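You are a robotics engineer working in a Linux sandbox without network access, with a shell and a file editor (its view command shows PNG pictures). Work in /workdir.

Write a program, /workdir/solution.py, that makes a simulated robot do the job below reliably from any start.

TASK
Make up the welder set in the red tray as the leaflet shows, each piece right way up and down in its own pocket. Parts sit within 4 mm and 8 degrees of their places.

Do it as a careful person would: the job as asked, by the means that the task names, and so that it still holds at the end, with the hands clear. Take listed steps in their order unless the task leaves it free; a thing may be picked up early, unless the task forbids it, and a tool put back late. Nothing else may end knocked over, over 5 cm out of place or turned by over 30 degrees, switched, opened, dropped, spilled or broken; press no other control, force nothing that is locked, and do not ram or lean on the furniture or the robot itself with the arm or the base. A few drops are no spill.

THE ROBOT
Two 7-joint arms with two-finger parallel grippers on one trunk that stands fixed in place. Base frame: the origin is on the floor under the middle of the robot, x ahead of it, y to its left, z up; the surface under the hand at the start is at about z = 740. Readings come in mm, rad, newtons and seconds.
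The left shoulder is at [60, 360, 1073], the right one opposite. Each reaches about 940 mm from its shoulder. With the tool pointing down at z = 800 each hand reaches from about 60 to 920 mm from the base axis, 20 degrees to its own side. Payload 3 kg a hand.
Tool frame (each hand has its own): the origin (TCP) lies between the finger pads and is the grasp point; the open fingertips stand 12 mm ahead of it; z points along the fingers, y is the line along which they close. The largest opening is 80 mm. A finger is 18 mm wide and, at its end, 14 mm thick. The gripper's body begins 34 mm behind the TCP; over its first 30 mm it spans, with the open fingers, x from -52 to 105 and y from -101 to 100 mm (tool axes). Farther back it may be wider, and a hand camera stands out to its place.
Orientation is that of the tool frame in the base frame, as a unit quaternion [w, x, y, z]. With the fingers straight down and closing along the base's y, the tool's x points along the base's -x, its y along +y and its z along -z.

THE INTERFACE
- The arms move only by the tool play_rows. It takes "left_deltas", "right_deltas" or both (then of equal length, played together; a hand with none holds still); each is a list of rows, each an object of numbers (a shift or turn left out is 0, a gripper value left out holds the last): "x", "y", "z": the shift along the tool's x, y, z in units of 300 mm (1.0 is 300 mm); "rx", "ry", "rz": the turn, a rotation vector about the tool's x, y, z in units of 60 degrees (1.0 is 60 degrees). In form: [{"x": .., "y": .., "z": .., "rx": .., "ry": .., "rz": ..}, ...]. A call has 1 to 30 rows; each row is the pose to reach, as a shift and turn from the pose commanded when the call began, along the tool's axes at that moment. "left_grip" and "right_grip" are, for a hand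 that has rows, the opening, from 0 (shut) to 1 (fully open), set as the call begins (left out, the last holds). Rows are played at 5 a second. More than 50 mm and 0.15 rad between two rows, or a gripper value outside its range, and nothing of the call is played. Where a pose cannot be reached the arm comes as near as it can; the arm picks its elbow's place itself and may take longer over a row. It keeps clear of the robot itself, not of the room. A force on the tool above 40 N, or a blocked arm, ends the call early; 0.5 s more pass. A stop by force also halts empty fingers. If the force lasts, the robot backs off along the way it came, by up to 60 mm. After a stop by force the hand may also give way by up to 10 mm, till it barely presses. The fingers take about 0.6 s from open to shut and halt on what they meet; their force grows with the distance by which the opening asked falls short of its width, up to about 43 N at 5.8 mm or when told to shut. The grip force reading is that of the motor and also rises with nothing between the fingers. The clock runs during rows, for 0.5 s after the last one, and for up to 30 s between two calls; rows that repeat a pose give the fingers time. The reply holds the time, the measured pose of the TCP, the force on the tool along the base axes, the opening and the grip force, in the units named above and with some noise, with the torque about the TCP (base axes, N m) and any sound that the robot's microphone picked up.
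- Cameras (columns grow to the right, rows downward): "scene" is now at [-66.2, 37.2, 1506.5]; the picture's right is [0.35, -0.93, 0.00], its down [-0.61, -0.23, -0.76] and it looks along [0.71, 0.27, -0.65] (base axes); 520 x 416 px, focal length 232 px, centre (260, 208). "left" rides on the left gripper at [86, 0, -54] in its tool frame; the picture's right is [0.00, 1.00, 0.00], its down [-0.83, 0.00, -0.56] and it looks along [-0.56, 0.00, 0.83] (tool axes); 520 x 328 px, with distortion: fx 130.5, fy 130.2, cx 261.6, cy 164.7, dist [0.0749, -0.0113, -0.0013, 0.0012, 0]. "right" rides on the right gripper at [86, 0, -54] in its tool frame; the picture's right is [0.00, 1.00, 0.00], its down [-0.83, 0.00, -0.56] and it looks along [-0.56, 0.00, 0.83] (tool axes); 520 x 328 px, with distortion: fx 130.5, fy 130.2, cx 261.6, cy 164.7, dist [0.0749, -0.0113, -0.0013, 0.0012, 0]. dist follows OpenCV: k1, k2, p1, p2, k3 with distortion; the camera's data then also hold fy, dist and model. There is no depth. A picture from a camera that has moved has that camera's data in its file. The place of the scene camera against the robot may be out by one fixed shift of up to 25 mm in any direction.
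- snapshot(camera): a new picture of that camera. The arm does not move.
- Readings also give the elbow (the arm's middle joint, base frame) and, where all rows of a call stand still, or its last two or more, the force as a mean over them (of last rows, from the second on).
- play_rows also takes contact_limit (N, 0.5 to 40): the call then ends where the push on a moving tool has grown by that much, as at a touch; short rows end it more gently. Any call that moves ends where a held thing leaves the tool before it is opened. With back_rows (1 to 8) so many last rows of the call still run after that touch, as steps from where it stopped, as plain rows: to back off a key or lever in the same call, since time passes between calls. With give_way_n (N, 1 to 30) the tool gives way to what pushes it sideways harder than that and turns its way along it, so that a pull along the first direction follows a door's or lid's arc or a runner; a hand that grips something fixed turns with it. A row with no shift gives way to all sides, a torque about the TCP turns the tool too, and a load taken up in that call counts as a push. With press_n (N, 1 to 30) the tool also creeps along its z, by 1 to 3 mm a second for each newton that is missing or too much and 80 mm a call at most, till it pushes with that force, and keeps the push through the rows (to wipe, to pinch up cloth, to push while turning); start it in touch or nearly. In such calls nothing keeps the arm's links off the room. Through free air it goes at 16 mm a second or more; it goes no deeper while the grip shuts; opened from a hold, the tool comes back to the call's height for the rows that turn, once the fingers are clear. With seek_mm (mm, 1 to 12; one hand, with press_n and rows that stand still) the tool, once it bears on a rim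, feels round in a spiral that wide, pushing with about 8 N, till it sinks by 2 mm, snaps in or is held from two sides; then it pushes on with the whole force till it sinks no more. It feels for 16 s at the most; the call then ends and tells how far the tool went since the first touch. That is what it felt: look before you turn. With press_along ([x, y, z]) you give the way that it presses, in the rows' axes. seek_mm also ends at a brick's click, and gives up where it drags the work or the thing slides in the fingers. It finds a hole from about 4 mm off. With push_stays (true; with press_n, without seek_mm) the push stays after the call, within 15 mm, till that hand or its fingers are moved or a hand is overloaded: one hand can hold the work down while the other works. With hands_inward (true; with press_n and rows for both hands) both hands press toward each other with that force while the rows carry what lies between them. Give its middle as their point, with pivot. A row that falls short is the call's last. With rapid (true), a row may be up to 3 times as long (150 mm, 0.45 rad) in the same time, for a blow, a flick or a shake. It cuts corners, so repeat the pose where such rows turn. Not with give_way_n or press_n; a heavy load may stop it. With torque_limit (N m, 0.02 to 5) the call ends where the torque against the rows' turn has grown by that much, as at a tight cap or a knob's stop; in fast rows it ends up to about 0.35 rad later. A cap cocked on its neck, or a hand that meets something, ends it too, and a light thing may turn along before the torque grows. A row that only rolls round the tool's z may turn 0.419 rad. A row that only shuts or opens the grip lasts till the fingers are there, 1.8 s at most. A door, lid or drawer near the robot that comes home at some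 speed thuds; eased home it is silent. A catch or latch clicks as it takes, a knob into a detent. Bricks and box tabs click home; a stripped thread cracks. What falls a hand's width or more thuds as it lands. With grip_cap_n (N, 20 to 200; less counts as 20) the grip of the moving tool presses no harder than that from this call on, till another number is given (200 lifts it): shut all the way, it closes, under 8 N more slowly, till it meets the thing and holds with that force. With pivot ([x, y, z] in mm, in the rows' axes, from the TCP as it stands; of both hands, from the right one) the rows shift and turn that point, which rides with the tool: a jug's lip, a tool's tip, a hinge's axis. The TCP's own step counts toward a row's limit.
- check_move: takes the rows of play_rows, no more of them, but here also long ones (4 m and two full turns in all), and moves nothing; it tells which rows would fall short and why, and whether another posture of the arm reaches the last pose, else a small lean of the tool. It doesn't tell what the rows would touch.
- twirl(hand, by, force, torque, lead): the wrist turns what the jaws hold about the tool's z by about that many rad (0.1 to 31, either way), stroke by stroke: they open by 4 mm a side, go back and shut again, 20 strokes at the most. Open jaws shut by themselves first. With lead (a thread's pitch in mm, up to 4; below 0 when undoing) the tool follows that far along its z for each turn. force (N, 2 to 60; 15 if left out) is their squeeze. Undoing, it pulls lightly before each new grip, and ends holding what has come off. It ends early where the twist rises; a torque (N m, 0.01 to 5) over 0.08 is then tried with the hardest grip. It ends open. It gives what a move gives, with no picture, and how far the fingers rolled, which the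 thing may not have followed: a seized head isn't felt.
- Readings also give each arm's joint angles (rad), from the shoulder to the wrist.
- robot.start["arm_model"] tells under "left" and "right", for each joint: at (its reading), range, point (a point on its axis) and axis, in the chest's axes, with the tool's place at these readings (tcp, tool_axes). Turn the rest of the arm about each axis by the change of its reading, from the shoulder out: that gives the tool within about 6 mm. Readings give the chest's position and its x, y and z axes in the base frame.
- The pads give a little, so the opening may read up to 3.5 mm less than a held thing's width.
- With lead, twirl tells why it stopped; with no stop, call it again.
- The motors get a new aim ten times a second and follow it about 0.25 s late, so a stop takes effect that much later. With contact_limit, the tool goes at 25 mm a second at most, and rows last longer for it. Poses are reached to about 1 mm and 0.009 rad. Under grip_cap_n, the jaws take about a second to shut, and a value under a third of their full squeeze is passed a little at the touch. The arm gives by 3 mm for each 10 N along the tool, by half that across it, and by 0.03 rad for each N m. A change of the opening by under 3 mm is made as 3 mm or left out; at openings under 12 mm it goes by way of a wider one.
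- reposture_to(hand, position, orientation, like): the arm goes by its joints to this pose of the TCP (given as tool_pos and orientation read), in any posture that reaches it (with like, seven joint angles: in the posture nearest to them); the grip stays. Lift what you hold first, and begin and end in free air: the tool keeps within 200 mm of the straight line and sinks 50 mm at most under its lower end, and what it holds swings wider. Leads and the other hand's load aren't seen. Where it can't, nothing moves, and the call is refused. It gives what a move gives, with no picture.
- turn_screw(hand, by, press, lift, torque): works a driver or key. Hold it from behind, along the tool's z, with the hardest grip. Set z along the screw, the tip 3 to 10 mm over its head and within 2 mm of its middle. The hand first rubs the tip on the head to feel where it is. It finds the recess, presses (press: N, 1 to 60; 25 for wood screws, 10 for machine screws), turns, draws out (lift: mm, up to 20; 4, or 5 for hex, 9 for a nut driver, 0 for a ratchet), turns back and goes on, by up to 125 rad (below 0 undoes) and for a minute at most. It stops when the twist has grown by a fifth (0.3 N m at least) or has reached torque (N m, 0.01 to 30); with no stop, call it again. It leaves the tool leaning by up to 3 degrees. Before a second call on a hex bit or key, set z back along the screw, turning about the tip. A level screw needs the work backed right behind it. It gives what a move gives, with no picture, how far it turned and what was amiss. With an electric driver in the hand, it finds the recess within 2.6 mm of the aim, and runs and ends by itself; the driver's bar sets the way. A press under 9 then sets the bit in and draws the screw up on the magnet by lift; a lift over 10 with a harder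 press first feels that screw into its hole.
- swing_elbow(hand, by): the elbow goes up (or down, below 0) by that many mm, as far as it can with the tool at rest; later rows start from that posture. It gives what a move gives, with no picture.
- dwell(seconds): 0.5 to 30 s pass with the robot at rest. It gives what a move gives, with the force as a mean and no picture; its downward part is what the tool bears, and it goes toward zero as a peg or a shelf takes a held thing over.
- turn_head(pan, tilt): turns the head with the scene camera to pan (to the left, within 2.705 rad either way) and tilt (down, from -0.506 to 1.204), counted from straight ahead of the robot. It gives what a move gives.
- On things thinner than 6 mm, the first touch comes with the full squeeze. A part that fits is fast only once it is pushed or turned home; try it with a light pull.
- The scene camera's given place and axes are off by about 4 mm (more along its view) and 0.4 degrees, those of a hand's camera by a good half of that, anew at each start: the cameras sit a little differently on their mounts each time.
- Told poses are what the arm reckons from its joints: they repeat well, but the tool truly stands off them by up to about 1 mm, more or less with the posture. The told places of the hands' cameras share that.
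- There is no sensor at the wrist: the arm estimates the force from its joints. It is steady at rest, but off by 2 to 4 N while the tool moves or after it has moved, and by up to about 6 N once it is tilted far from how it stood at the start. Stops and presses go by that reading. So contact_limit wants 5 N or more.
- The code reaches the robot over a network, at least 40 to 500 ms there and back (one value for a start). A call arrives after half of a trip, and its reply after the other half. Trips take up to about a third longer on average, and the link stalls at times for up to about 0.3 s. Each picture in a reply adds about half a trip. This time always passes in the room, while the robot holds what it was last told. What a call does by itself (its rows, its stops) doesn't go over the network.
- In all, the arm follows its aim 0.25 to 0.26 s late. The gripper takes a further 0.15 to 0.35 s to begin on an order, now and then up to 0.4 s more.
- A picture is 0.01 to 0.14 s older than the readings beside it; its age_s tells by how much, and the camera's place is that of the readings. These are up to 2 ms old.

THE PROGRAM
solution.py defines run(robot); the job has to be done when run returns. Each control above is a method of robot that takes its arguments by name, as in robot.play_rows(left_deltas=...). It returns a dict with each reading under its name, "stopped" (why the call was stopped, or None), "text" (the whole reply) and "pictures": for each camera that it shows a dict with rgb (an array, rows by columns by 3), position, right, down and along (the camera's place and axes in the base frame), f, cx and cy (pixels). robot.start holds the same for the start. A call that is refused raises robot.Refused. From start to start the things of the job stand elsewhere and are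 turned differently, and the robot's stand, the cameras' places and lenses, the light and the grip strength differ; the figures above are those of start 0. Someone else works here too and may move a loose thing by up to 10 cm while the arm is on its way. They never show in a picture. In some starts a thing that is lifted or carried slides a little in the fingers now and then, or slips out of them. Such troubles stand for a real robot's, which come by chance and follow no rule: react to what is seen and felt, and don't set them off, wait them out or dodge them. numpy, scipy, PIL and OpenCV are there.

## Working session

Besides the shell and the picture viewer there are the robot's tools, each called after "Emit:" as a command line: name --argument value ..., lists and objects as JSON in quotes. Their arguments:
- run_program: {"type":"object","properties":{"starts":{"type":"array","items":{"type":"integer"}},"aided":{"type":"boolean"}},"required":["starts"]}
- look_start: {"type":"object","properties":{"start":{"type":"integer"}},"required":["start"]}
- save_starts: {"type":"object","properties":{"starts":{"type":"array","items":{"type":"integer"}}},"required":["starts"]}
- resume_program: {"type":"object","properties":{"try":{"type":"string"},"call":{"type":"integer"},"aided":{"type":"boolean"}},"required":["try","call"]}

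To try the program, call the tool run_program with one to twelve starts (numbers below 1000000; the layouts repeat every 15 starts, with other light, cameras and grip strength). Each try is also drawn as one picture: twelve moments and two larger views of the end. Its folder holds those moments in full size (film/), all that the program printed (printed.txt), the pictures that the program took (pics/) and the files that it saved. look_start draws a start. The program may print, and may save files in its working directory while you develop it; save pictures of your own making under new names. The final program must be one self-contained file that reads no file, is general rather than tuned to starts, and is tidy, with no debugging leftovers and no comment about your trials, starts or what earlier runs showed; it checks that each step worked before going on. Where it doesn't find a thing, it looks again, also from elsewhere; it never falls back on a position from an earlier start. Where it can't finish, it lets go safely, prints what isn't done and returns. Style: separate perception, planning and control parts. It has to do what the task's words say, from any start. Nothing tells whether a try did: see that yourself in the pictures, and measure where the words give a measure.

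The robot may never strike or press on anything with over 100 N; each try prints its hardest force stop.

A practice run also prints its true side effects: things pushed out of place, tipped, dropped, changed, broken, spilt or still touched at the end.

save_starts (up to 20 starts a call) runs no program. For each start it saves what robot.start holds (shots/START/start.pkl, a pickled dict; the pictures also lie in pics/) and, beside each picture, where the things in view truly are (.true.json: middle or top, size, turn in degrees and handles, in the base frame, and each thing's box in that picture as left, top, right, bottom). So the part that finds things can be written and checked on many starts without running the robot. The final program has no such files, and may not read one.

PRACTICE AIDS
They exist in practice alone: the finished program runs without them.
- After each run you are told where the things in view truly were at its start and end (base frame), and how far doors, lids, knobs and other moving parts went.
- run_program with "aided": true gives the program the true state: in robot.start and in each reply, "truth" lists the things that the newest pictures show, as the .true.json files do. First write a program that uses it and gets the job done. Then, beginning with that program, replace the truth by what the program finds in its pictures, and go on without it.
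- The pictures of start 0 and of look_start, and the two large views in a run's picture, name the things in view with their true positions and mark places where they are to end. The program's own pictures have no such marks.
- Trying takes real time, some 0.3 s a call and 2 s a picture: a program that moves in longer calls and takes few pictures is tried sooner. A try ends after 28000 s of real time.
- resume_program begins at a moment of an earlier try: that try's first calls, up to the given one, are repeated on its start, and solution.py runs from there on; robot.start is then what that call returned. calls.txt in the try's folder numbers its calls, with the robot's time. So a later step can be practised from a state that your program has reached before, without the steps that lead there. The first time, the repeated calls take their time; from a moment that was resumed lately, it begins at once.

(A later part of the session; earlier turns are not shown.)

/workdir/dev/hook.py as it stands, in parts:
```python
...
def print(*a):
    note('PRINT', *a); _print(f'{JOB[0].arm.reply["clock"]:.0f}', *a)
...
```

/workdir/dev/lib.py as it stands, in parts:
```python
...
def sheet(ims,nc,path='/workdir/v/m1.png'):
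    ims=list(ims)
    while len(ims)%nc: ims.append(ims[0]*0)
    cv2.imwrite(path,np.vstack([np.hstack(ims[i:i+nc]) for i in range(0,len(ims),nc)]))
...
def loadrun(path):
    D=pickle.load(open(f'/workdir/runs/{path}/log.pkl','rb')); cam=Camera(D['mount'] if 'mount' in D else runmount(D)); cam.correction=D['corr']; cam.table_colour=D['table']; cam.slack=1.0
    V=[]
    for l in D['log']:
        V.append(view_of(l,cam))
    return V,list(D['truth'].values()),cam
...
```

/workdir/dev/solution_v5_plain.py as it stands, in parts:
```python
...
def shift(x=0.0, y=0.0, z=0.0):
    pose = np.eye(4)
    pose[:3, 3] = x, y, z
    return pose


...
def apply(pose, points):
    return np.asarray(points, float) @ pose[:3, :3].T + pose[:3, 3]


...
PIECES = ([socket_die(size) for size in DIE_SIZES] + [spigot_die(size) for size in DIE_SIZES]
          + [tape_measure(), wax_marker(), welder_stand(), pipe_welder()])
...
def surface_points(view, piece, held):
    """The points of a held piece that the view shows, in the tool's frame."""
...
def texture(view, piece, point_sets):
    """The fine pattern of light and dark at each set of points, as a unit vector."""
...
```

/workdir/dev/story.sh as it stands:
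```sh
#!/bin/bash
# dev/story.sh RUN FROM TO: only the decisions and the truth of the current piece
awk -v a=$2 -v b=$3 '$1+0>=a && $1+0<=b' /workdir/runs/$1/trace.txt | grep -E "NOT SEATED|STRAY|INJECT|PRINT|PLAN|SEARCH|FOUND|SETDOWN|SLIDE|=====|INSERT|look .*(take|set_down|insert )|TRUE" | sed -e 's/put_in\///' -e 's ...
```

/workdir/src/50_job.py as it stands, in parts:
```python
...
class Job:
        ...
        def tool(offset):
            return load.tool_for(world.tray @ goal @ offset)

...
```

Emit:
run_program --starts '[103,105,111,107]' --aided true

```text
start 103: the program ran to its end; ended at 616 s after 351 calls; force stops 0; side effects: none; picture: runs/038_start103/film.png
truly, at the start (base frame, mm): moulded set tray middle [555.0, 380.0, 752.0], turned -86.0 degrees; twenty millimetre socket die middle [719.0, -38.0, 754.0], turned -110.0 degrees; twenty millimetre spigot die middle [329.0, 269.0, 755.0], turned 1.0 degrees; twenty-five millimetre socket die middle [678.0, 150.0, 755.0], turned -149.0 degrees; twenty-five millimetre spigot die middle [599.0, -27.0, 756.0], turned -67.0 degrees; thirty-two millimetre socket die middle [653.0, 46.0, 756.0], turned 163.0 degrees; thirty-two millimetre spigot die middle [448.0, 63.0, 757.0], turned -127.0 degrees; forty millimetre socket die middle [443.0, -24.0, 758.0], turned -87.0 degrees; forty millimetre spigot die middle [527.0, 93.0, 759.0], turned 41.0 degrees; tested pipe welder middle [620.0, 630.0, 768.0], turned 0.0 degrees; welder stand middle [534.0, 798.0, 759.0], turned 163.0 degrees; wax marker middle [666.0, 767.0, 748.0], turned 36.0 degrees; round tape measure middle [401.0, 647.0, 751.0], turned 126.0 degrees; ceramic spacer middle [500.0, -95.0, 752.0],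 turned -90.0 degrees; ceramic spacer middle [552.0, -95.0, 752.0], turned -90.0 degrees; short spacer middle [605.0, -80.0, 747.0], turned -90.0 degrees
truly, at the end (base frame, mm): moulded set tray middle [555.0, 380.0, 752.0], turned -85.0 degrees; twenty millimetre socket die middle [518.0, 512.0, 766.0], turned -116.0 degrees; twenty millimetre spigot die middle [458.0, 507.0, 769.0], turned 5.0 degrees; twenty-five millimetre socket die middle [522.0, 457.0, 767.0], turned -150.0 degrees; twenty-five millimetre spigot die middle [463.0, 453.0, 770.0], turned -53.0 degrees; thirty-two millimetre socket die middle [528.0, 396.0, 768.0], turned 159.0 degrees; thirty-two millimetre spigot die middle [468.0, 391.0, 771.0], turned -131.0 degrees; forty millimetre socket die middle [533.0, 326.0, 770.0], turned -79.0 degrees; forty millimetre spigot die middle [473.0, 322.0, 773.0], turned 50.0 degrees; tested pipe welder middle [614.0, 385.0, 776.0], turned -86.0 degrees; welder stand middle [503.0, 264.0, 769.0], turned 95.0 degrees; wax marker middle [506.0, 227.0, 765.0], turned 94.0 degrees; round tape measure middle [575.0, 490.0, 765.0], turned 126.0 degrees; leaflet middle [879.0, 343.0, 873.0], turned -90.0 degrees; mounting flange middle [515.0, -655.0, 747.0], turned -90.0 degrees; heat shield middle [510.0, -225.0, 747.0], turned -90.0 degrees
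280 40 mm spigot die: it does not go into its pocket.
287 40 mm spigot die: something is in the way on the table.
291 40 mm spigot die: it has slid in the fingers.
297 40 mm spigot die: something is in the way on the table.
306 40 mm spigot die: something is in the way on the table.
314 40 mm spigot die: something is in the way on the table.
324 40 mm spigot die: something is in the way on the table.
332 40 mm spigot die: something is in the way on the table.
340 40 mm spigot die: something is in the way on the table.
349 40 mm spigot die: something is in the way on the table.
405 tape measure: it slipped out of the fingers.
616 The welder set is made up.

start 105: the program ran to its end; ended at 516 s after 297 calls; force stops 0; side effects: none; picture: runs/038_start105/film.png
truly, at the start (base frame, mm): moulded set tray middle [610.0, 371.0, 752.0], turned -89.0 degrees; twenty millimetre socket die middle [726.0, -5.0, 754.0], turned 95.0 degrees; twenty millimetre spigot die middle [435.0, 377.0, 755.0], turned -40.0 degrees; twenty-five millimetre socket die middle [528.0, 54.0, 755.0], turned -78.0 degrees; twenty-five millimetre spigot die middle [817.0, 91.0, 756.0], turned 130.0 degrees; thirty-two millimetre socket die middle [666.0, 155.0, 756.0], turned -28.0 degrees; thirty-two millimetre spigot die middle [433.0, 227.0, 757.0], turned -45.0 degrees; forty millimetre socket die middle [447.0, 108.0, 758.0], turned -118.0 degrees; forty millimetre spigot die middle [499.0, -17.0, 759.0], turned 162.0 degrees; tested pipe welder middle [743.0, 669.0, 768.0], turned -1.0 degrees; welder stand middle [456.0, 745.0, 759.0], turned -58.0 degrees; wax marker middle [785.0, 796.0, 748.0], turned -86.0 degrees; round tape measure middle [350.0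, 475.0, 751.0], turned -47.0 degrees; ceramic spacer middle [500.0, -95.0, 752.0], turned -90.0 degrees; ceramic spacer middle [552.0, -95.0, 752.0], turned -90.0 degrees; short spacer middle [605.0, -80.0, 747.0], turned -90.0 degrees
truly, at the end (base frame, mm): moulded set tray middle [610.0, 371.0, 752.0], turned -89.0 degrees; twenty millimetre socket die middle [581.0, 505.0, 766.0], turned 93.0 degrees; twenty millimetre spigot die middle [521.0, 504.0, 769.0], turned -33.0 degrees; twenty-five millimetre socket die middle [582.0, 451.0, 767.0], turned -71.0 degrees; twenty-five millimetre spigot die middle [522.0, 450.0, 770.0], turned 135.0 degrees; thirty-two millimetre socket die middle [582.0, 387.0, 768.0], turned -23.0 degrees; thirty-two millimetre spigot die middle [523.0, 388.0, 771.0], turned -51.0 degrees; forty millimetre socket die middle [584.0, 318.0, 770.0], turned -114.0 degrees; forty millimetre spigot die middle [523.0, 318.0, 773.0], turned 159.0 degrees; tested pipe welder middle [669.0, 371.0, 776.0], turned -89.0 degrees; welder stand middle [550.0, 258.0, 769.0], turned -89.0 degrees; wax marker middle [551.0, 221.0, 765.0], turned -90.0 degrees; round tape measure middle [637.0, 479.0, 765.0], turned -54.0 degrees; leaflet middle [859.0, 373.0, 873.0], turned -88.0 degrees; mounting flange middle [515.0, -655.0, 747.0], turned -90.0 degrees; heat shield middle [510.0, -225.0, 747.0], turned -90.0 degrees
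223 25 mm spigot die: it slipped out of the fingers.
427 welder stand: it has slid in the fingers.
516 The welder set is made up.

start 111: the program ran to its end; ended at 525 s after 299 calls; force stops 0; side effects: none; picture: runs/038_start111/film.png
truly, at the start (base frame, mm): moulded set tray middle [486.0, 375.0, 752.0], turned 161.0 degrees; twenty millimetre socket die middle [401.0, 129.0, 754.0], turned 33.0 degrees; twenty millimetre spigot die middle [659.0, -19.0, 755.0], turned 123.0 degrees; twenty-five millimetre socket die middle [369.0, 44.0, 755.0], turned 45.0 degrees; twenty-five millimetre spigot die middle [769.0, 96.0, 756.0], turned 147.0 degrees; thirty-two millimetre socket die middle [756.0, -36.0, 756.0], turned -26.0 degrees; thirty-two millimetre spigot die middle [515.0, 146.0, 757.0], turned -49.0 degrees; forty millimetre socket die middle [531.0, 69.0, 758.0], turned -151.0 degrees; forty millimetre spigot die middle [701.0, 97.0, 759.0], turned -171.0 degrees; tested pipe welder middle [548.0, 665.0, 768.0], turned 1.0 degrees; welder stand middle [811.0, 759.0, 759.0], turned -152.0 degrees; wax marker middle [696.0, 791.0, 748.0], turned 0.0 degrees; round tape measure middle [567.0, 796.0, 751.0], turned 96.0 degrees; ceramic spacer middle [552.0, -95.0, 752.0], turned -90.0 degrees; short spacer middle [605.0, -80.0, 747.0], turned -90.0 degrees; ceramic spacer middle [500.0, -95.0, 752.0], turned -90.0 degrees
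truly, at the end (base frame, mm): moulded set tray middle [485.0, 375.0, 752.0], turned 161.0 degrees; twenty millimetre socket die middle [620.0, 357.0, 766.0], turned 27.0 degrees; twenty millimetre spigot die middle [641.0, 414.0, 769.0], turned 118.0 degrees; twenty-five millimetre socket die middle [570.0, 375.0, 767.0], turned 40.0 degrees; twenty-five millimetre spigot die middle [589.0, 431.0, 770.0], turned 145.0 degrees; thirty-two millimetre socket die middle [510.0, 395.0, 768.0], turned 8.0 degrees; thirty-two millimetre spigot die middle [531.0, 451.0, 771.0], turned -56.0 degrees; forty millimetre socket die middle [445.0, 418.0, 770.0], turned -153.0 degrees; forty millimetre spigot die middle [464.0, 475.0, 773.0], turned -173.0 degrees; tested pipe welder middle [465.0, 319.0, 776.0], turned 161.0 degrees; welder stand middle [399.0, 470.0, 769.0], turned 161.0 degrees; wax marker middle [365.0, 484.0, 765.0], turned -19.0 degrees; round tape measure middle [577.0, 313.0, 765.0], turned 94.0 degrees; leaflet middle [844.0, 360.0, 873.0], turned -90.0 degrees; mounting flange middle [515.0, -655.0, 747.0], turned -90.0 degrees; heat shield middle [510.0, -225.0, 747.0], turned -90.0 degrees
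206 20 mm spigot die: it has slid in the fingers.
492 pipe welder: it has slid in the fingers.
524 The welder set is made up.

start 107: the program ran to its end; ended at 525 s after 300 calls; force stops 1, the hardest at 40 N; side effects: none; picture: runs/038_start107/film.png
truly, at the start (base frame, mm): moulded set tray middle [485.0, 498.0, 752.0], turned -167.0 degrees; twenty millimetre socket die middle [471.0, 162.0, 754.0], turned 108.0 degrees; twenty millimetre spigot die middle [520.0, 276.0, 755.0], turned -7.0 degrees; twenty-five millimetre socket die middle [377.0, 85.0, 755.0], turned 15.0 degrees; twenty-five millimetre spigot die middle [672.0, 106.0, 756.0], turned 18.0 degrees; thirty-two millimetre socket die middle [369.0, 177.0, 756.0], turned -74.0 degrees; thirty-two millimetre spigot die middle [596.0, 255.0, 757.0], turned -119.0 degrees; forty millimetre socket die middle [692.0, 188.0, 758.0], turned -30.0 degrees; forty millimetre spigot die middle [562.0, 120.0, 759.0], turned -86.0 degrees; tested pipe welder middle [564.0, 778.0, 768.0], turned -11.0 degrees; welder stand middle [551.0, 963.0, 759.0], turned -42.0 degrees; wax marker middle [674.0, 928.0, 748.0], turned -3.0 degrees; round tape measure middle [303.0, 781.0, 751.0], turned 58.0 degrees; ceramic spacer middle [500.0, 5.0, 752.0], turned -90.0 degrees; ceramic spacer middle [552.0, 5.0, 752.0], turned -90.0 degrees; heat shield middle [510.0, -125.0, 747.0], turned -90.0 degrees
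truly, at the end (base frame, mm): moulded set tray middle [483.0, 499.0, 752.0], turned -167.0 degrees; twenty millimetre socket die middle [608.0, 555.0, 766.0], turned 109.0 degrees; twenty millimetre spigot die middle [595.0, 613.0, 769.0], turned -12.0 degrees; twenty-five millimetre socket die middle [556.0, 543.0, 767.0], turned 20.0 degrees; twenty-five millimetre spigot die middle [542.0, 602.0, 770.0], turned 19.0 degrees; thirty-two millimetre socket die middle [496.0, 529.0, 768.0], turned -75.0 degrees; thirty-two millimetre spigot die middle [482.0, 588.0, 771.0], turned -125.0 degrees; forty millimetre socket die middle [427.0, 515.0, 770.0], turned -25.0 degrees; forty millimetre spigot die middle [413.0, 572.0, 773.0], turned -88.0 degrees; tested pipe welder middle [496.0, 442.0, 776.0], turned -167.0 degrees; welder stand middle [360.0, 534.0, 769.0], turned -167.0 degrees; wax marker middle [325.0, 526.0, 765.0], turned 12.0 degrees; round tape measure middle [595.0, 495.0, 765.0], turned 51.0 degrees; leaflet middle [834.0, 503.0, 873.0], turned -90.0 degrees; mounting flange middle [515.0, -555.0, 747.0], turned -90.0 degrees
525 The welder set is made up.
```

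```bash
cd /workdir && cat dev/tr.sh; dev/tr.sh 038_start103 236 300 | cut -c1-230
```

```text
#!/bin/bash
# dev/tr.sh RUN FROM TO : condensed trace between two clock times
awk -v a=$2 -v b=$3 '$1+0>=a && $1+0<=b' /workdir/runs/$1/trace.txt | sed -e 's/play_rows/pr/' -e 's/put_in\///' -e 's/array//g' -e 's/  */ /g' -e "s/'left_grip'/g/" -e "s/'contact_limit'/cl/" -e 's/(left hand): the force on the tool changed by as much as was asked/TOUCH/' | cut -c1-${4:-230}
 237.1 pr 19 {g: 0.675} [449.5 62.7 824.7] [-141.7 -0. 0.3] F [-0.6, 1.1, 1.3] M [-0.2, -0.12, 0.05] o 54.4 J [-0.1 0.4 0.7 2.4 -0.6 0.5 -1.4] 
 241.5 pr 2 {g: 0.675} [448.3 62.9 807.2] [-141.6 -0. 0.3] F [-0.1, 0.5, 1.3] M [-0.04, 0.12, 0.0] o 54.4 J [-0.1 0.5 0.7 2.4 -0.7 0.5 -1.4] 
 242.5 look 40 take/check_piece ([448.0, 63.0, 757.0], -127.0, 0, 'in tool', ([-0.4, -0.2, 50.2]))
 242.5 fit refit ['32 mm spigot die'] 0.79 84 [-0.5 -0.7 0. ] [-0. 0. -0.]
 242.5 fit refit ['40 mm spigot die'] 0.26 99 [-0.9 -1.4 0. ] [ 0. 0. -0.]
 242.5 pr 2 {} [448.9 62.1 807.3] [-141.6 -0. 0.3] F [0.3, 0.5, 0.9] M [-0.07, 0.13, 0.02] o 54.4 J [-0.1 0.5 0.7 2.4 -0.7 0.5 -1.4] 
 243.7 pr 9 {cl: 8} [449.1 62.2 765.2] [-141.7 0. 0.1] F [-0.7, 0.7, 1.0] M [-0.03, -0.01, 0.02] o 54.4 J [ 0. 0.6 0.5 2.3 -0.8 0.4 -1.3] 
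 246.1 pr 1 {g: 0.0} [449. 62.4 765.3] [-141.6 -0. 0.3] F [-0.6, 0.6, 1.1] M [-0.02, 0.0, 0.03] o 31.4 J [ 0. 0.6 0.5 2.3 -0.8 0.4 -1.3] 
 247.9 look 41 take ([449.0, 63.0, 757.0], -127.0, 0, 'in tool', ([ 0.3, -0.5, 8.3]))
 247.9 fit refit ['32 mm spigot die'] 0.56 73 [ 0.1 -0.5 0. ] [0. 0. 0.]
 247.9 INSERT drop -0.8 cost 0.0
 247.9 pr 3 {} [448.6 62.9 809.2] [-141.6 -0. 0.3] F [-0.9, 0.1, 1.6] M [-0.11, -0.08, 0.11] o 31.4 J [-0.1 0.5 0.7 2.4 -0.6 0.5 -1.4] 
 249.7 pr 16 {} [467.6 390.5 809.7] [-145.6 -0.5 0. ] F [-0.8, -0.2, -0.1] M [-0.11, -0.09, 0.06] o 31.4 J [-0.8 0.3 0.6 2.7 -0.6 0.3 -2.2] 
 253.5 look 42 insert/check_load ([467.0, 391.0, 802.0], -131.0, 0, 'in tool', ([-0.2, -0.7, 7.7]))
 253.5 fit follow_tray [] 0.87 423 [-0.7 0.4 0. ] [ 0. -0. 0.]
 253.5 pr 3 {cl: 8} [467.4 391. 796.3] [-145.6 -0.5 -0.1] F [-0.9, -0.4, -0.8] M [0.05, -0.07, 0.07] o 31.4 J [-0.8 0.3 0.6 2.6 -0.6 0.3 -2.2] 
 255.1 look 43 insert/check_load ([467.0, 391.0, 789.0], -131.0, 1, 'in tool', ([-0.3, -0.2, 7.3]))
 255.1 fit follow_tray [] 0.83 397 [ 0.2 -0.3 0. ] [ 0. 0. -0.]
 255.1 pr 2 {} [467.4 391.2 792.5] [-145.6 -0.5 0. ] F [-2.0, 0.6, -2.4] M [-0.06, -0.22, 0.09] o 31.4 J [-0.8 0.3 0.6 2.6 -0.7 0.3 -2.1] 
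 256.4 pr 6 {cl: 6} [467.7 390.7 779.5] [-145.6 -0.5 0. ] F [-1.1, -0.3, 1.0] M [-0.04, -0.13, 0.09] o 31.4 J [-0.7 0.4 0.5 2.6 -0.7 0.3 -2.1] 
 258.2 pr 1 {g: 0.5175} [467.6 390.8 779.5] [-145.6 -0. -0.1] F [-0.6, -0.7, 1.1] M [0.08, -0.18, 0.28] o 41.4 J [-0.7 0.4 0.5 2.6 -0.7 0.3 -2.1] 
 259.4 pr 3 {} [467.3 390.7 820.9] [-145.6 -0. -0.1] F [-1.4, -0.5, -0.7] M [0.06, -0.3, 0.11] o 41.4 J [-0.9 0.2 0.7 2.7 -0.5 0.3 -2.3] 
 260.6 look 44 insert/release ([467.0, 391.0, 771.0], -131.0, 0, 'in tool', ([ 0. , -0.4, 49.9]))
 260.6 fit follow_tray [] 0.89 411 [ 0. 0.1 -0. ] [ 0. -0. 0.]
 260.6 fit is_seated ['32 mm spigot die'] 0.85 51 [ 0.8 -1. -0.2] [0.3 0.1 0. ]
 260.6 fit is_seated ['32 mm spigot die'] 0.19 65 [ 0.8 -0.4 -0.3] [0. 0.1 0. ]
 260.6 fit is_seated ['32 mm spigot die'] 0.16 59 [-0.2 0.1 0. ] [-0. -0. 0.]
 260.6 fit is_seated ['32 mm spigot die'] 0.08 58 [ 0.2 -0.4 -0. ] [-0. -0. -0.]
 260.6 fit is_seated ['32 mm spigot die'] 0.16 57 [ 0.6 -0.5 -0.1] [0.1 0.1 0. ]
 260.6 fit is_seated ['32 mm spigot die'] 0.41 58 [ 0.5 0.9 -0.6] [-0.3 0. 0.1]
 260.6 SEATED 32 mm spigot die 1
 260.6 ===== 40 mm spigot die
 260.6 PLAN 40 mm spigot die 0.0 True [ 527.8 93. 765.7 -151.7 -0. -0. ] open 62
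 260.6 pr 2 {} [467.3 390.8 823.9] [-145.6 -0. -0.1] F [-0.8, -0.3, 0.4] M [0.0, -0.12, 0.03] o 41.4 J [-0.9 0.2 0.7 2.7 -0.4 0.3 -2.3] 
 262.7 pr 12 {g: 0.775} [527. 92.7 823.9] [-151.5 -0. -0. ] F [-1.9, 1.2, 1.0] M [-0.06, -0.24, 0.02] o 62.4 J [-0.2 0.5 0.7 2.2 -0.6 0.6 -1.7] 
 265.7 pr 2 {g: 0.775} [528. 92.4 810.1] [-151.5 0.1 -0. ] F [-0.9, 0.9, 1.5] M [0.0, -0.08, 0.14] o 62.4 J [-0.2 0.6 0.7 2.2 -0.7 0.6 -1.7] 
 266.7 look 45 take/check_piece ([527.0, 93.0, 759.0], 41.0, 0, 'in tool', ([-0.6, -1.1, 51.1]))
 266.7 fit refit ['40 mm spigot die'] 0.80 96 [-0.4 -0.9 0. ] [-0. 0. -0.]
 266.7 pr 2 {} [526.7 92.3 810.3] [-151.5 0.1 -0. ] F [-1.2, 1.3, 0.7] M [0.07, -0.15, 0.05] o 62.4 J [-0.2 0.6 0.7 2.2 -0.7 0.6 -1.7] 
 267.9 pr 9 {cl: 8} [527.2 91.8 765.9] [-151.5 0.1 -0. ] F [-1.3, -1.1, 0.2] M [0.11, -0.09, 0.11] o 62.4 J [-0.1 0.7 0.6 2.2 -0.7 0.5 -1.6] 
 270.2 pr 1 {g: 0.0} [527.1 91.9 765.8] [-151.5 -0. -0. ] F [-1.4, -1.0, -0.1] M [0.1, -0.1, 0.11] o 39.2 J [-0.1 0.7 0.6 2.2 -0.7 0.5 -1.6] 
 271.9 look 46 take ([527.0, 92.0, 759.0], 41.0, 0, 'in tool', ([-0. , -0.1, 6.8]))
 271.9 fit refit ['40 mm spigot die'] 0.60 85 [-0. -0.8 -0. ] [ 0. -0. -0.]
 271.9 INSERT drop -1.2 cost 0.1
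 271.9 pr 3 {} [527.1 91.6 810. ] [-151.5 0.1 -0. ] F [-0.8, 1.0, -0.1] M [-0.18, -0.23, 0.07] o 39.2 J [-0.2 0.6 0.7 2.2 -0.7 0.6 -1.7] 
 273.6 pr 12 {} [472.7 321.3 809.5] [-145.4 -0.1 0. ] F [0.6, -0.7, -0.5] M [0.05, -0.16, 0.07] o 38.0 J [-0.7 0.3 0.7 2.6 -0.6 0.3 -2. ] 
 277.1 look 47 insert/check_load ([470.0, 320.0, 783.0], 51.0, 1, 'in tool', ([-3. , -0.4, 26.5]))
 277.1 fit follow_tray [] 0.90 338 [ 0. -0.1 -0. ] [ 0. -0. -0.]
 277.1 pr 3 {cl: 8} [472.9 322.1 808.5] [-145.4 -0.1 0. ] F [0.2, -0.5, -0.2] M [0.13, 0.0, -0.01] o 38.0 J [-0.7 0.3 0.7 2.6 -0.6 0.3 -2. ] stopped in row 3 TOUCH; the commanded pose now lies on the row's line, as far along as th
 278.6 dwell 0 {'seconds': 0.5} [473. 322. 808.3] [-145.4 -0.1 0.1] F [0.2, -0.7, 1.0] M [0.09, -0.03, -0.01] o 38.0 J [-0.7 0.3 0.7 2.6 -0.6 0.3 -2. ] 
 279.7 PRINT 40 mm spigot die: it does not go into its pocket.
 279.7 SETDOWN [390. 150. 739.7] tilt 0 drop -11.2
 279.7 pr 2 {} [471.9 321.5 809.1] [-145.4 -0.1 0.1] F [-1.0, 0.0, 0.1] M [0.15, -0.05, -0.08] o 38.0 J [-0.7 0.3 0.7 2.6 -0.6 0.3 -2. ] 
 281.1 pr 10 {} [389.7 148.9 809.7] [-150.2 -0.2 0.1] F [-0.6, 0.1, -0.7] M [0.0, -0.02, 0.17] o 38.0 J [-0.3 0.3 0.8 2.7 -0.6 0.3 -1.6] 
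 283.7 look 48 set_down/check_load ([387.0, 148.0, 784.0], 45.0, 1, 'in tool', ([-2.8, -0.5, 25.7]))
 283.7 fit follow_tray [] 0.89 64 [ 0.1 -0.4 0. ] [-0. 0. 0.]
 283.7 pr 14 {cl: 7} [389.8 149.3 785.5] [-150.2 -0.2 0.1] F [-2.2, 0.0, 1.4] M [-0.01, -0.18, 0.01] o 38.0 J [-0.2 0.3 0.6 2.7 -0.8 0.3 -1.5] stopped in row 8 TOUCH; the commanded pose now lies on the row's line, as far along as 
 286.3 dwell 0 {'seconds': 0.5} [389.9 149.3 785.5] [-150.2 -0.2 0.1] F [-2.4, 0.0, 1.2] M [0.0, -0.17, 0.01] o 38.0 J [-0.2 0.3 0.6 2.7 -0.8 0.3 -1.5] 
 287.4 PRINT 40 mm spigot die: something is in the way on the table.
 287.4 SETDOWN [330. 90. 739.7] tilt 0 drop -11.2
 287.4 pr 3 {} [389.7 149.2 809.5] [-150.1 -0.2 0.1] F [0.6, 1.1, -1.9] M [-0.13, 0.1, 0.07] o 38.0 J [-0.3 0.3 0.8 2.7 -0.6 0.3 -1.6] 
 289.0 pr 9 {} [330.4 89.1 809.5] [-179.8 0.1 0.3] F [-0.5, -0.8, -0.8] M [0.19, -0.14, -0.07] o 38.0 J [-0.2 0.3 0.9 2.7 -0.8 0.3 -1.8] 
 291.4 look 49 set_down/check_load ([328.0, 89.0, 783.0], 16.0, 0, 'in tool', ([-2.6, 0. , 26.5]))
 291.4 SLIDE [-0. 0. 6. 0. 0. 0.]
 291.4 PRINT 40 mm spigot die: it has slid in the fingers.
 291.4 SETDOWN [330. 90. 739.7] tilt 0 drop -17.2
 291.4 pr 2 {} [330.5 89.8 815.3] [-179.7 0. 0.3] F [-1.7, 0.1, -1.2] M [0.07, -0.29, -0.02] o 38.0 J [-0.3 0.3 0.9 2.7 -0.7 0.3 -1.8] 
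 292.9 look 50 set_down/check_load ([328.0, 90.0, 789.0], 16.0, 0, 'in tool', ([-2.7, -0.2, 26.3]))
 292.9 fit follow_tray [] 1.00 2 [0.5 0. 0. ] [-0. 0. -0.1]
 292.9 pr 13 {cl: 7} [330.1 89.3 785. ] [-179.7 0.1 0.3] F [-0.9, -0.3, -0.7] M [0.01, -0.19, 0.03] o 38.0 J [-0.1 0.4 0.7 2.7 -0.9 0.3 -1.7] stopped in row 10 TOUCH; the commanded pose now lies on the row's line, as far along as 
 295.7 dwell 0 {'seconds': 0.5} [330.1 89.3 785. ] [-179.7 0.1 0.3] F [-0.7, -0.6, -0.1] M [0.02, -0.19, 0.03] o 38.0 J [-0.1 0.4 0.7 2.7 -0.9 0.3 -1.7] 
 296.8 PRINT 40 mm spigot die: something is in the way on the table.
 296.8 SETDOWN [390. 30. 739.7] tilt 0 drop -17.2
 296.8 pr 3 {} [330. 90. 815.8] [-179.7 0. 0.3] F [0.2, -1.1, -1.0] M [0.04, -0.01, 0.08] o 38.0 J [-0.3 0.3 0.9 2.7 -0.7 0.3 -1.9] 
 298.4 pr 17 {} [390.1 29.7 815. ] [-120.3 -0.6 -0.1] F [-0.5, -0.7, -0.1] M [0.04, -0.21, 0.11] o 38.0 J [ 0.1 0.4 0.7 2.5 -0.6 0.4 -0.9] 
```

```bash
cd /workdir && cat src/27_check.py; grep -n "stopped" runs/038_start107/trace.txt | cut -c1-300; grep -c reposture runs/038_start*/trace.txt
```

```text
# ======================================================================================
# Perception, 4: close looks that check a step
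# ======================================================================================

def refit(view, piece, pose, covers, reach=8.0):
    """Fits a piece that rests as before, but may have been pushed along."""
    spread = LYING_FLAT * (1, 1, 1, 1, 1, not piece.is_round)
    return fit_shape(piece.shape, [view], pose, spread, reach, covers=covers)


def held_pose(view, piece, pose, covers):
    """A gripped piece's pose in the tool's frame, or None if the view does not show it there.

    Seen from so near and at a slant, it looks half a millimetre further off than it is.
    """
    fit = refit(view, piece, pose, covers, 4.0)
    return shift(x=0.5) @ inverse(view.tool) @ fit.pose if fit.score > 0.25 else None


def identify(world, view, piece):
    """The loose piece that fits best where this one is thought to stand, and its fit."""
    pose, covers = world.loose[piece], world.bodies(piece)
    fits = {other: refit(view, other, pose, covers) for other in world.loose
            if other.kind == piece.kind}
    return max(fits.items(), key=lambda item: item[1].score + 0.15 * (item[0] is piece))


def has_gone(view, piece, pose):
    """Whether the view shows bare table where a piece should be."""
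    cores = [0.6 * body[::2] + 0.4 * body.mean(axis=0) for body in piece.shape.outlines[0].bodies]
    points = apply(pose, np.vstack(cores))
    points = points[view.sees(points) & (view.ranges(points) < 330)]
    return len(points) > 5 and view.read(view.bare, points).mean() > 0.45


def notice_changes(world, views):
    for piece, pose in list(world.loose.items()):
        if any(has_gone(view, piece, pose) for view in views):
            world.lose(piece, pose[:3, 3])


def follow_tray(world, views, covers=()):
    """Finds where the tray has slid or been moved to; tells whether the views showed it."""
    fit = fit_shape(TRAY, views, world.tray, reach=4.0, covers=world.bodies() + list(covers))
    if fit.count < 100:
        return False
    pose = fit.pose if fit.score > 0.33 else find_tray(views, world.table, 0.33)
    if pose is not None:
        world.tray = pose
    return pose is not None


def is_seated(world, views, piece):
    """Whether the views show a piece in its pocket, and better right down than on the rim."""
    pose, covers, rim = seat(piece, world.tray), world.bodies(piece), world.table + TRAY_TOP
    if colour_share(views, piece, pose, covers, rim) < 0.3:
        return False
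    spread = np.array([1, 1, 0.7, 0.012, 0.1 if piece.kind == "marker" else 0.012, 0.01])
    down, *perched = [fit_shape(piece.shape, views, way, spread, 3.0, way, covers, rim + 1)
                      for way in [pose] + [pose @ perch for perch in perches(piece)]]
    return down.score > max(0.43, 0.05 + max(fit.score for fit in perched))


def surface_points(view, piece, held):
    """The points of a held piece that the view shows, in the tool's frame."""
    bodies = [apply(held, body) for body in piece.shape.outlines[0].bodies]
    mask = view.cover([apply(view.tool, body) for body in bodies])
    eye = inverse(view.tool) @ view.pose
    rays = view.rays[ndimage.binary_erosion(mask & view.clear)] @ eye[:3, :3].T
    rays = rays[::len(rays) // 1200 + 1]
    depths = np.min([pierce(body, eye[None, :3, 3], rays) for body in bodies], axis=0)
    return eye[:3, 3] + (rays * depths[:, None])[np.isfinite(depths)]


def texture(view, piece, point_sets):
    """The fine pattern of light and dark at each set of points, as a unit vector."""
    mix = CONTRAST[piece.colour][0]
    image = np.float32(view.rgb / view.camera.table_colour @ mix)
    relief = np.tanh((image - cv2.GaussianBlur(image, (0, 0), 2.0)) / 0.05)
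    pixels = np.float32([view.project(points) for points in point_sets])
    values = cv2.remap(relief, pixels, None, cv2.INTER_LINEAR)
    values -= values.mean(axis=1, keepdims=True)
    return values / (np.linalg.norm(values, axis=1, keepdims=True) + 1e-9)


def slide_between(before, after, piece, held):
    """How a held piece has sunk and swung between the pads, in the tool's frame; None if not."""
    points = surface_points(before, piece, held)
    pattern = texture(before, piece, [apply(before.tool, points)])[0]
    sags, swings = np.array(list(product(np.arange(0, 15, 0.5), np.arange(-24, 25, 2) * DEG))).T
    slides = [shift(*-sag * after.tool[2, :3]) @ turn(y=swing) for sag, swing in zip(sags, swings)]
    matches = texture(after, piece, [apply(after.tool @ way, points) for way in slides]) @ pattern
    best = np.argmax(matches - 0.1 * (sags > 1) - 0.13 * (swings != 0) - 0.2 * abs(swings))
    return slides[best] if sags[best] > 1 or swings[best] else None


52:   89.5     play_rows 6 {'contact_limit': 6} [609.2 554.9 778.4] [13.   0.3 -0.2] F [-0.5, 0.2, 0.9] M [0.11, -0.12, 0.05] o 31.3 J [-0.7  0.6  0.3  2.1 -0.4  0.5  0.2] stopped in row 6 (left hand): the force on the tool changed by as much as was asked; the commanded pose now lies on the row's li
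167:  168.7     play_rows 7 {'contact_limit': 6} [428.  514.2 778.4] [28.1  0.3  0.2] F [-2.3, 0.2, 0.0] M [0.12, -0.23, -0.13] o 51.7 J [-0.8  0.3  0.3  2.7 -0.5  0.2  0.4] stopped in row 7 (left hand): the force on the tool changed by as much as was asked; the commanded pose now lies on the row's 
308:  279.1     play_rows 6 {'contact_limit': 6} [413.7 570.9 779.8] [-77.2   0.   -0.4] F [-0.5, 0.5, -0.9] M [0.21, -0.2, -0.03] o 39.1 J [-0.8  0.3  0.2  2.6 -0.3  0.2 -1.7] stopped in row 6 (left hand): the force on the tool changed by as much as was asked; the commanded pose now lies on the row
370:  330.3     play_rows 16 {'contact_limit': 7} [391.  956.7 756.8] [-89.8  -0.2  27.4] F [-0.1, 0.4, 1.8] M [0.04, 0.03, 0.07] o 15.6 J [-0.9  0.8 -0.3  1.8 -0.7  0.1 -1.9] stopped in row 16 (left hand): the force on the tool changed by as much as was asked; the commanded pose now lies on the row
404:  373.6     play_rows 2 {'contact_limit': 6} [327.6 512.4 776.3] [-77.3   0.4   0.3] F [-0.6, -0.4, 2.2] M [0.12, 0.0, -0.06] o 15.6 J [-0.6  0.2 -0.   3.  -0.4 -0.  -1.6] stopped in row 2 (left hand): the force on the tool changed by as much as was asked; the commanded pose now lies on the row'
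406:  376.3     play_rows 3 {'press_n': 7, 'seek_mm': 4, 'press_along': [-0.003761931908785078, -0.005647796451166003, 0.9999769748667016]} [328. 511. 776.] [-78.   0.   0.] F [-0.8, -0.1, 0.3] M [0.22, 0.03, -0.04] o 15.6 J [-0.6  0.2 -0.   2.9 -0.4  0.  -1.6] stopped in row 3 (left hand): the forc
446:  431.6     play_rows 4 {'contact_limit': 6} [359.7 534.3 796.3] [-77.5  -0.1   5.1] F [-1.3, -0.3, -0.4] M [0.26, -0.16, 0.02] o 39.4 J [-1.5  0.3  0.8  2.8 -1.1  0.3 -1. ] stopped in row 3 (left hand): the force on the tool changed by as much as was asked; the commanded pose now lies on the ro
runs/038_start103/trace.txt:0
runs/038_start105/trace.txt:0
runs/038_start107/trace.txt:1
runs/038_start111/trace.txt:1
```

```bash
cd /workdir && dev/story.sh 038_start103 300 385 | cut -c1-200; cat dev/lib.py; cat dev/t_slide.py; grep -n "40 N\|stopped" runs/038_start107/trace.txt | sed -n 6p | cut -c200-600
```

```text
 302.4 look 51 set_down/check_load ([389, 27, 789], 75, 1
 306.2 PRINT 40 mm spigot die: something is in the way on the table.
 306.2 SETDOWN [330. -30. 739.7] tilt 0 drop -17.2
 310.2 look 52 set_down/check_load ([328, -31, 789], 46, 0
 314.2 PRINT 40 mm spigot die: something is in the way on the table.
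 314.2 SETDOWN [390. -90. 739.7] tilt 0 drop -17.2
 319.5 look 53 set_down/check_load ([386, -91, 790], 16, 0
 323.7 PRINT 40 mm spigot die: something is in the way on the table.
 323.7 SETDOWN [ 390. -180. 739.7] tilt 0 drop -17.2
 327.6 look 54 set_down/check_load ([388, -182, 789], 45, 0
 331.7 PRINT 40 mm spigot die: something is in the way on the table.
 331.7 SETDOWN [ 330. -240. 739.7] tilt 0 drop -17.2
 335.9 look 55 set_down/check_load ([329, -242, 790], 75, 0
 340 PRINT 40 mm spigot die: something is in the way on the table.
 340 SETDOWN [480. 0. 739.7] tilt 0 drop -17.2
 344.9 look 56 set_down/check_load ([480, -2, 790], 105, 0
 348.9 PRINT 40 mm spigot die: something is in the way on the table.
 348.9 SETDOWN [570. 30. 739.7] tilt 0 drop -17.2
 354.5 look 57 set_down/check_load ([567, 28, 790], 45, 0
 361.1 look 58 set_down ([568, 29, 759], 45, 0
 361.1 PLAN 40 mm spigot die 0 True [568.3 28. 765.7 -30. -0. 0. ] open 62
 369.7 look 59 take/check_piece ([568, 29, 759], 45, 0
 375 look 60 take ([568, 29, 759], 45, 0
 375 INSERT drop -1.3 cost 0
import os,glob,pickle,re,sys,time
exec(''.join(open(f).read() for f in sorted(glob.glob('/workdir/src/*.py'))),globals())
np.set_printoptions(precision=2,suppress=True,linewidth=200)
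MOUNT=shift(86.2,0,-54.1); MOUNT[:3,:3]=np.array([[0,1,0],[-.8265,0,-.5629],[-.5629,0,.8265]]).T
def mkview(p,cam,opening=80):
    v=View(p,cam,opening); v.raw=p['rgb']; return v
WORD={20:'twenty',25:'twenty-five',32:'thirty-two',40:'forty'}
def truename(p):
    if p.kind=='die':
        n,_,k,_=p.name.split(); return f'{WORD[int(n)]} millimetre {k} die'
    return {'tape':'round tape measure','marker':'wax marker','stand':'welder stand','welder':'tested pipe welder'}[p.kind]
def truepose(T,name):
    t=[t for t in T if t['name']==name]
    return on_table(*t[0]['centre'][:2],t[0]['yaw']*DEG) if t else None
def draw(v,items,sc=3,covers=(),gamma=1.0,crop=None):
    im=cv2.resize((255*(v.raw[...,::-1]/255.)**gamma).astype(np.uint8),None,fx=sc,fy=sc,interpolation=cv2.INTER_CUBIC)
    for sh,po in items:
        e=measure_edges(v,sh,po,2.0,covers)
        for q,m,f in zip(v.project(e.points),e.misses,e.found):
            cv2.circle(im,tuple(int(round(a*8)) for a in (q+.5)*sc-.5),8,(255,255,0) if f and abs(m)<.7 else (0,255,255) if f else (255,0,255),-1,cv2.LINE_AA,3)
    if crop is not None:
        c=v.project(np.array([crop[0]],float))[0]; im=cv2.getRectSubPix(im,(crop[1]*sc,crop[2]*sc),tuple(map(float,c*sc)))
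    return im[::-1,::-1].copy()
def sheet(ims,nc,path='/workdir/v/m1.png'):
    ims=list(ims)
    while len(ims)%nc: ims.append(ims[0]*0)
    cv2.imwrite(path,np.vstack([np.hstack(ims[i:i+nc]) for i in range(0,len(ims),nc)]))
def runmount(D):
    t=np.median([twist_of(inverse(MOUNT)@inverse(l['tool'])@told_pose(l['pic'])) for l in D['log'] if 'tool' in l],axis=0)
    return MOUNT@step(t)
def unpack(p):
    if isinstance(p['rgb'],bytes): p={**p,'rgb':cv2.imdecode(np.frombuffer(p['rgb'],np.uint8),1)[...,::-1]}
    return p
def world_of(l,D):
    w=World(); w.tray=l['tray']; w.leaflet=D['leaflet']; w.clutter=D['clutter'].copy(); w.front_edge=D['front']; w.seated=[PIECES[i] for i in l['seated']]
    w.loose={PIECES[i]:p for i,p in l['loose'].items()}; w.lost={PIECES[i]:p for i,p in l.get('lost',{}).items()}; return w
def camera_of(D):
    cam=Camera(D['mount'] if 'mount' in D else runmount(D)); cam.correction=D['corr']; cam.table_colour=D['table']; cam.slack=1.0; return cam
def view_of(l,cam):
    p=unpack(l['pic']); v=View(p,cam,l['opening']); v.log=l; v.raw=p['rgb']; v.tag=l['tag']; v.truth=l.get('truth'); return v
def loadrun(path):
    D=pickle.load(open(f'/workdir/runs/{path}/log.pkl','rb')); cam=Camera(D['mount'] if 'mount' in D else runmount(D)); cam.correction=D['corr']; cam.table_colour=D['table']; cam.slack=1.0
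    V=[]
    for l in D['log']:
        V.append(view_of(l,cam))
    return V,list(D['truth'].values()),cam
def ortho(v,pose,z,xs,ys,sc=4,mask=True,gamma=.7):
    X,Y=np.meshgrid(np.arange(xs[0],xs[1],1/sc)+.5/sc,np.arange(ys[1],ys[0],-1/sc)-.5/sc)
    P=apply(pose,np.c_[X.ravel(),Y.ravel(),np.full(X.size,z)])
    px=v.project(P).astype(np.float32).reshape(*X.shape,2)
    im=cv2.remap((255*(v.raw[...,::-1]/255.)**gamma).astype(np.uint8),px[...,0],px[...,1],cv2.INTER_CUBIC)
    if mask: im[~v.sees(P).reshape(X.shape)]=0
    return im
def gridon(im,xs,ys,sc,st=10):
    im=im.copy()
    for x in range(int(np.ceil(xs[0]/st))*st,int(xs[1]),st):
        u=int((x-xs[0])*sc); im[:,u]=im[:,u]*.7+60; 
        if x%(2*st)==0: cv2.putText(im,str(x),(u+1,12),0,.4,(0,255,255),1)
    for y in range(int(np.ceil(ys[0]/st))*st+st*(ys[0]%st==0),int(ys[1]),st):
        u=int((ys[1]-y)*sc); im[u]=im[u]*.7+60
        if y%(2*st)==0: cv2.putText(im,str(y),(1,u-1),0,.4,(0,255,255),1)
    return im
def loadsurvey(s):
    D=pickle.load(open(glob.glob(f'/workdir/runs/00[67]_start{s}/log.pkl')[0],'rb')); log=D['log'] if isinstance(D,dict) else D
    cam=Camera(MOUNT); V=[mkview(l[2],cam) for l in log[1:7]]
    cam.table_colour=table_colour(V); return V,pickle.load(open('/workdir/dev/truths.pkl','rb'))[s],cam
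PAL=np.array([(255,255,255),(110,140,160),(0,0,220),(0,200,0),(255,60,0),(0,230,230),(30,30,30),(120,0,120)],np.uint8)
from lib import *
import collections
P=pickle.load(open('pairs.pkl','rb')); P=P[int(sys.argv[1])::2]; t0=time.time()
for q in P:
    cam=Camera(inverse(q['a']['tool'])@told_pose(q['a']['pic'])); cam.correction=q['corr']; cam.table_colour=q['table']; cam.slack=1.
    a,b=[View(q[k]['pic'],cam,q[k]['opening']) for k in 'ab']; p=PIECES[q['piece']]
    s=slide_between(a,b,p,q['held'])
    if s is not None or abs(q['slide']).max()>2: print(q['run'],q['n'],p.name,'true',q['slide'],q['tilt'],'got',None if s is None else twist_of(s)/(1,1,1,DEG,DEG,DEG))
print(len(P),(time.time()-t0)/len(P))
22, 0.03, -0.04] o 15.6 J [-0.6  0.2 -0.   2.9 -0.4  0.  -1.6] stopped in row 3 (left hand): the force on the tool passed its limit at 40 N (the readings are from after the stop); the commanded pose is now the measured one
```

```bash
cd /workdir/dev && cat > t_bigslide.py <<'E'
from lib import *
V,T,cam=loadrun('038_start103')
a=V[46]; piece=PIECES[7]; held=V[47].log['held']
ims=[cv2.resize(V[i].raw[::-1,::-1,::-1][100:328,130:390],None,fx=2.4,fy=2.4,interpolation=cv2.INTER_CUBIC) for i in (46,47,48,49)]
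sheet(ims,2)
for i in (47,48,49):
    b=V[i]
    points = surface_points(a, piece, held)
    pattern = texture(a, piece, [apply(a.tool, points)])[0]
    sags=np.arange(0,30,1.)
    m=texture(b,piece,[apply(b.tool@shift(*-s*b.tool[2,:3]),points) for s in sags])@pattern
    print(i,m)
E
python3 t_bigslide.py; ls -la pairs.pkl; cd ..; awk '$1+0>=354 && $1+0<=362' runs/038_start103/trace.txt | cut -c1-220
```

```text
47 [ 0.07  0.08  0.01 -0.07 -0.09 -0.04 -0.01  0.01  0.01 -0.    0.01 -0.04 -0.13 -0.22 -0.22 -0.08  0.23  0.56  0.62  0.39  0.13 -0.06 -0.13 -0.14 -0.12 -0.08 -0.05 -0.05 -0.05  0.01]
48 [-0.05 -0.02 -0.03 -0.07 -0.05  0.01  0.07  0.08  0.06  0.03  0.06  0.04 -0.02 -0.07 -0.06  0.06  0.3   0.49  0.43  0.18 -0.02 -0.11 -0.08 -0.01  0.06  0.07 -0.   -0.11 -0.18 -0.19]
49 [ 0.05  0.07 -0.   -0.06 -0.01  0.11  0.17  0.11  0.03  0.03  0.1   0.12  0.07 -0.   -0.01  0.1   0.32  0.5   0.4   0.13 -0.08 -0.15 -0.12 -0.04  0.03  0.05 -0.01 -0.11 -0.17 -0.17]
  354.5   look 57 put_in/set_down/check_load ([567.0, 28.0, 790.0], 45.0, 0, 'in tool', array([-3.3,  0.1, 25.6]))
  354.5       fit follow_tray [] 0.94 51 [-0.7  0.2  0. ] [ 0.  -0.   0.2]
  354.5     play_rows 14 {'contact_limit': 7} [569.9  28.7 784.6] [-150.     0.1   -0. ] F [-0.2, 0.1, 0.4] M [-0.07, -0.1, 0.0] o 38.0 J [ 0.3  0.7  0.3  2.  -0.3  0.6 -1.8] stopped in row 11 (left hand): the force on t
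  357.6     dwell 0 {'seconds': 0.5} [569.5  29.7 784.3] [-150.     0.1   -0. ] F [0.3, 0.3, -0.1] M [-0.05, -0.01, 0.01] o 38.0 J [ 0.3  0.7  0.3  2.  -0.3  0.6 -1.8] 
  358.7     play_rows 1 {'left_grip': 0.6} [570.5  30.2 784.5] [-150.     0.1   -0. ] F [0.6, 0.8, 0.0] M [-0.05, 0.06, 0.04] o 48.0 J [ 0.3  0.7  0.3  2.  -0.3  0.6 -1.9] 
  359.9     play_rows 3 {} [569.9  29.7 822.3] [-150.     0.1   -0. ] F [-0.2, -1.9, -0.2] M [0.08, -0.02, -0.07] o 48.0 J [ 0.3  0.6  0.3  2.  -0.3  0.6 -1.9] 
  361.1   look 58 put_in/set_down ([568.0, 29.0, 759.0], 45.0, 0, 'in tool', array([-2. , -0.5, 63.3]))
  361.1       fit refit ['40 mm spigot die'] 0.85 90 [-1.7 -2.  -0. ] [-0.  0.  0.]
  361.1 PLAN 40 mm spigot die 0.0 True [568.3  28.  765.7 -30.   -0.    0. ] open 62
  361.1     play_rows 2 {} [569.9  29.9 823.4] [-150.     0.1   -0. ] F [-0.8, -1.1, -0.5] M [0.04, -0.03, -0.05] o 48.0 J [ 0.3  0.6  0.3  2.  -0.3  0.6 -1.9] ls: cannot access 'pairs.pkl': No such file or directory
```

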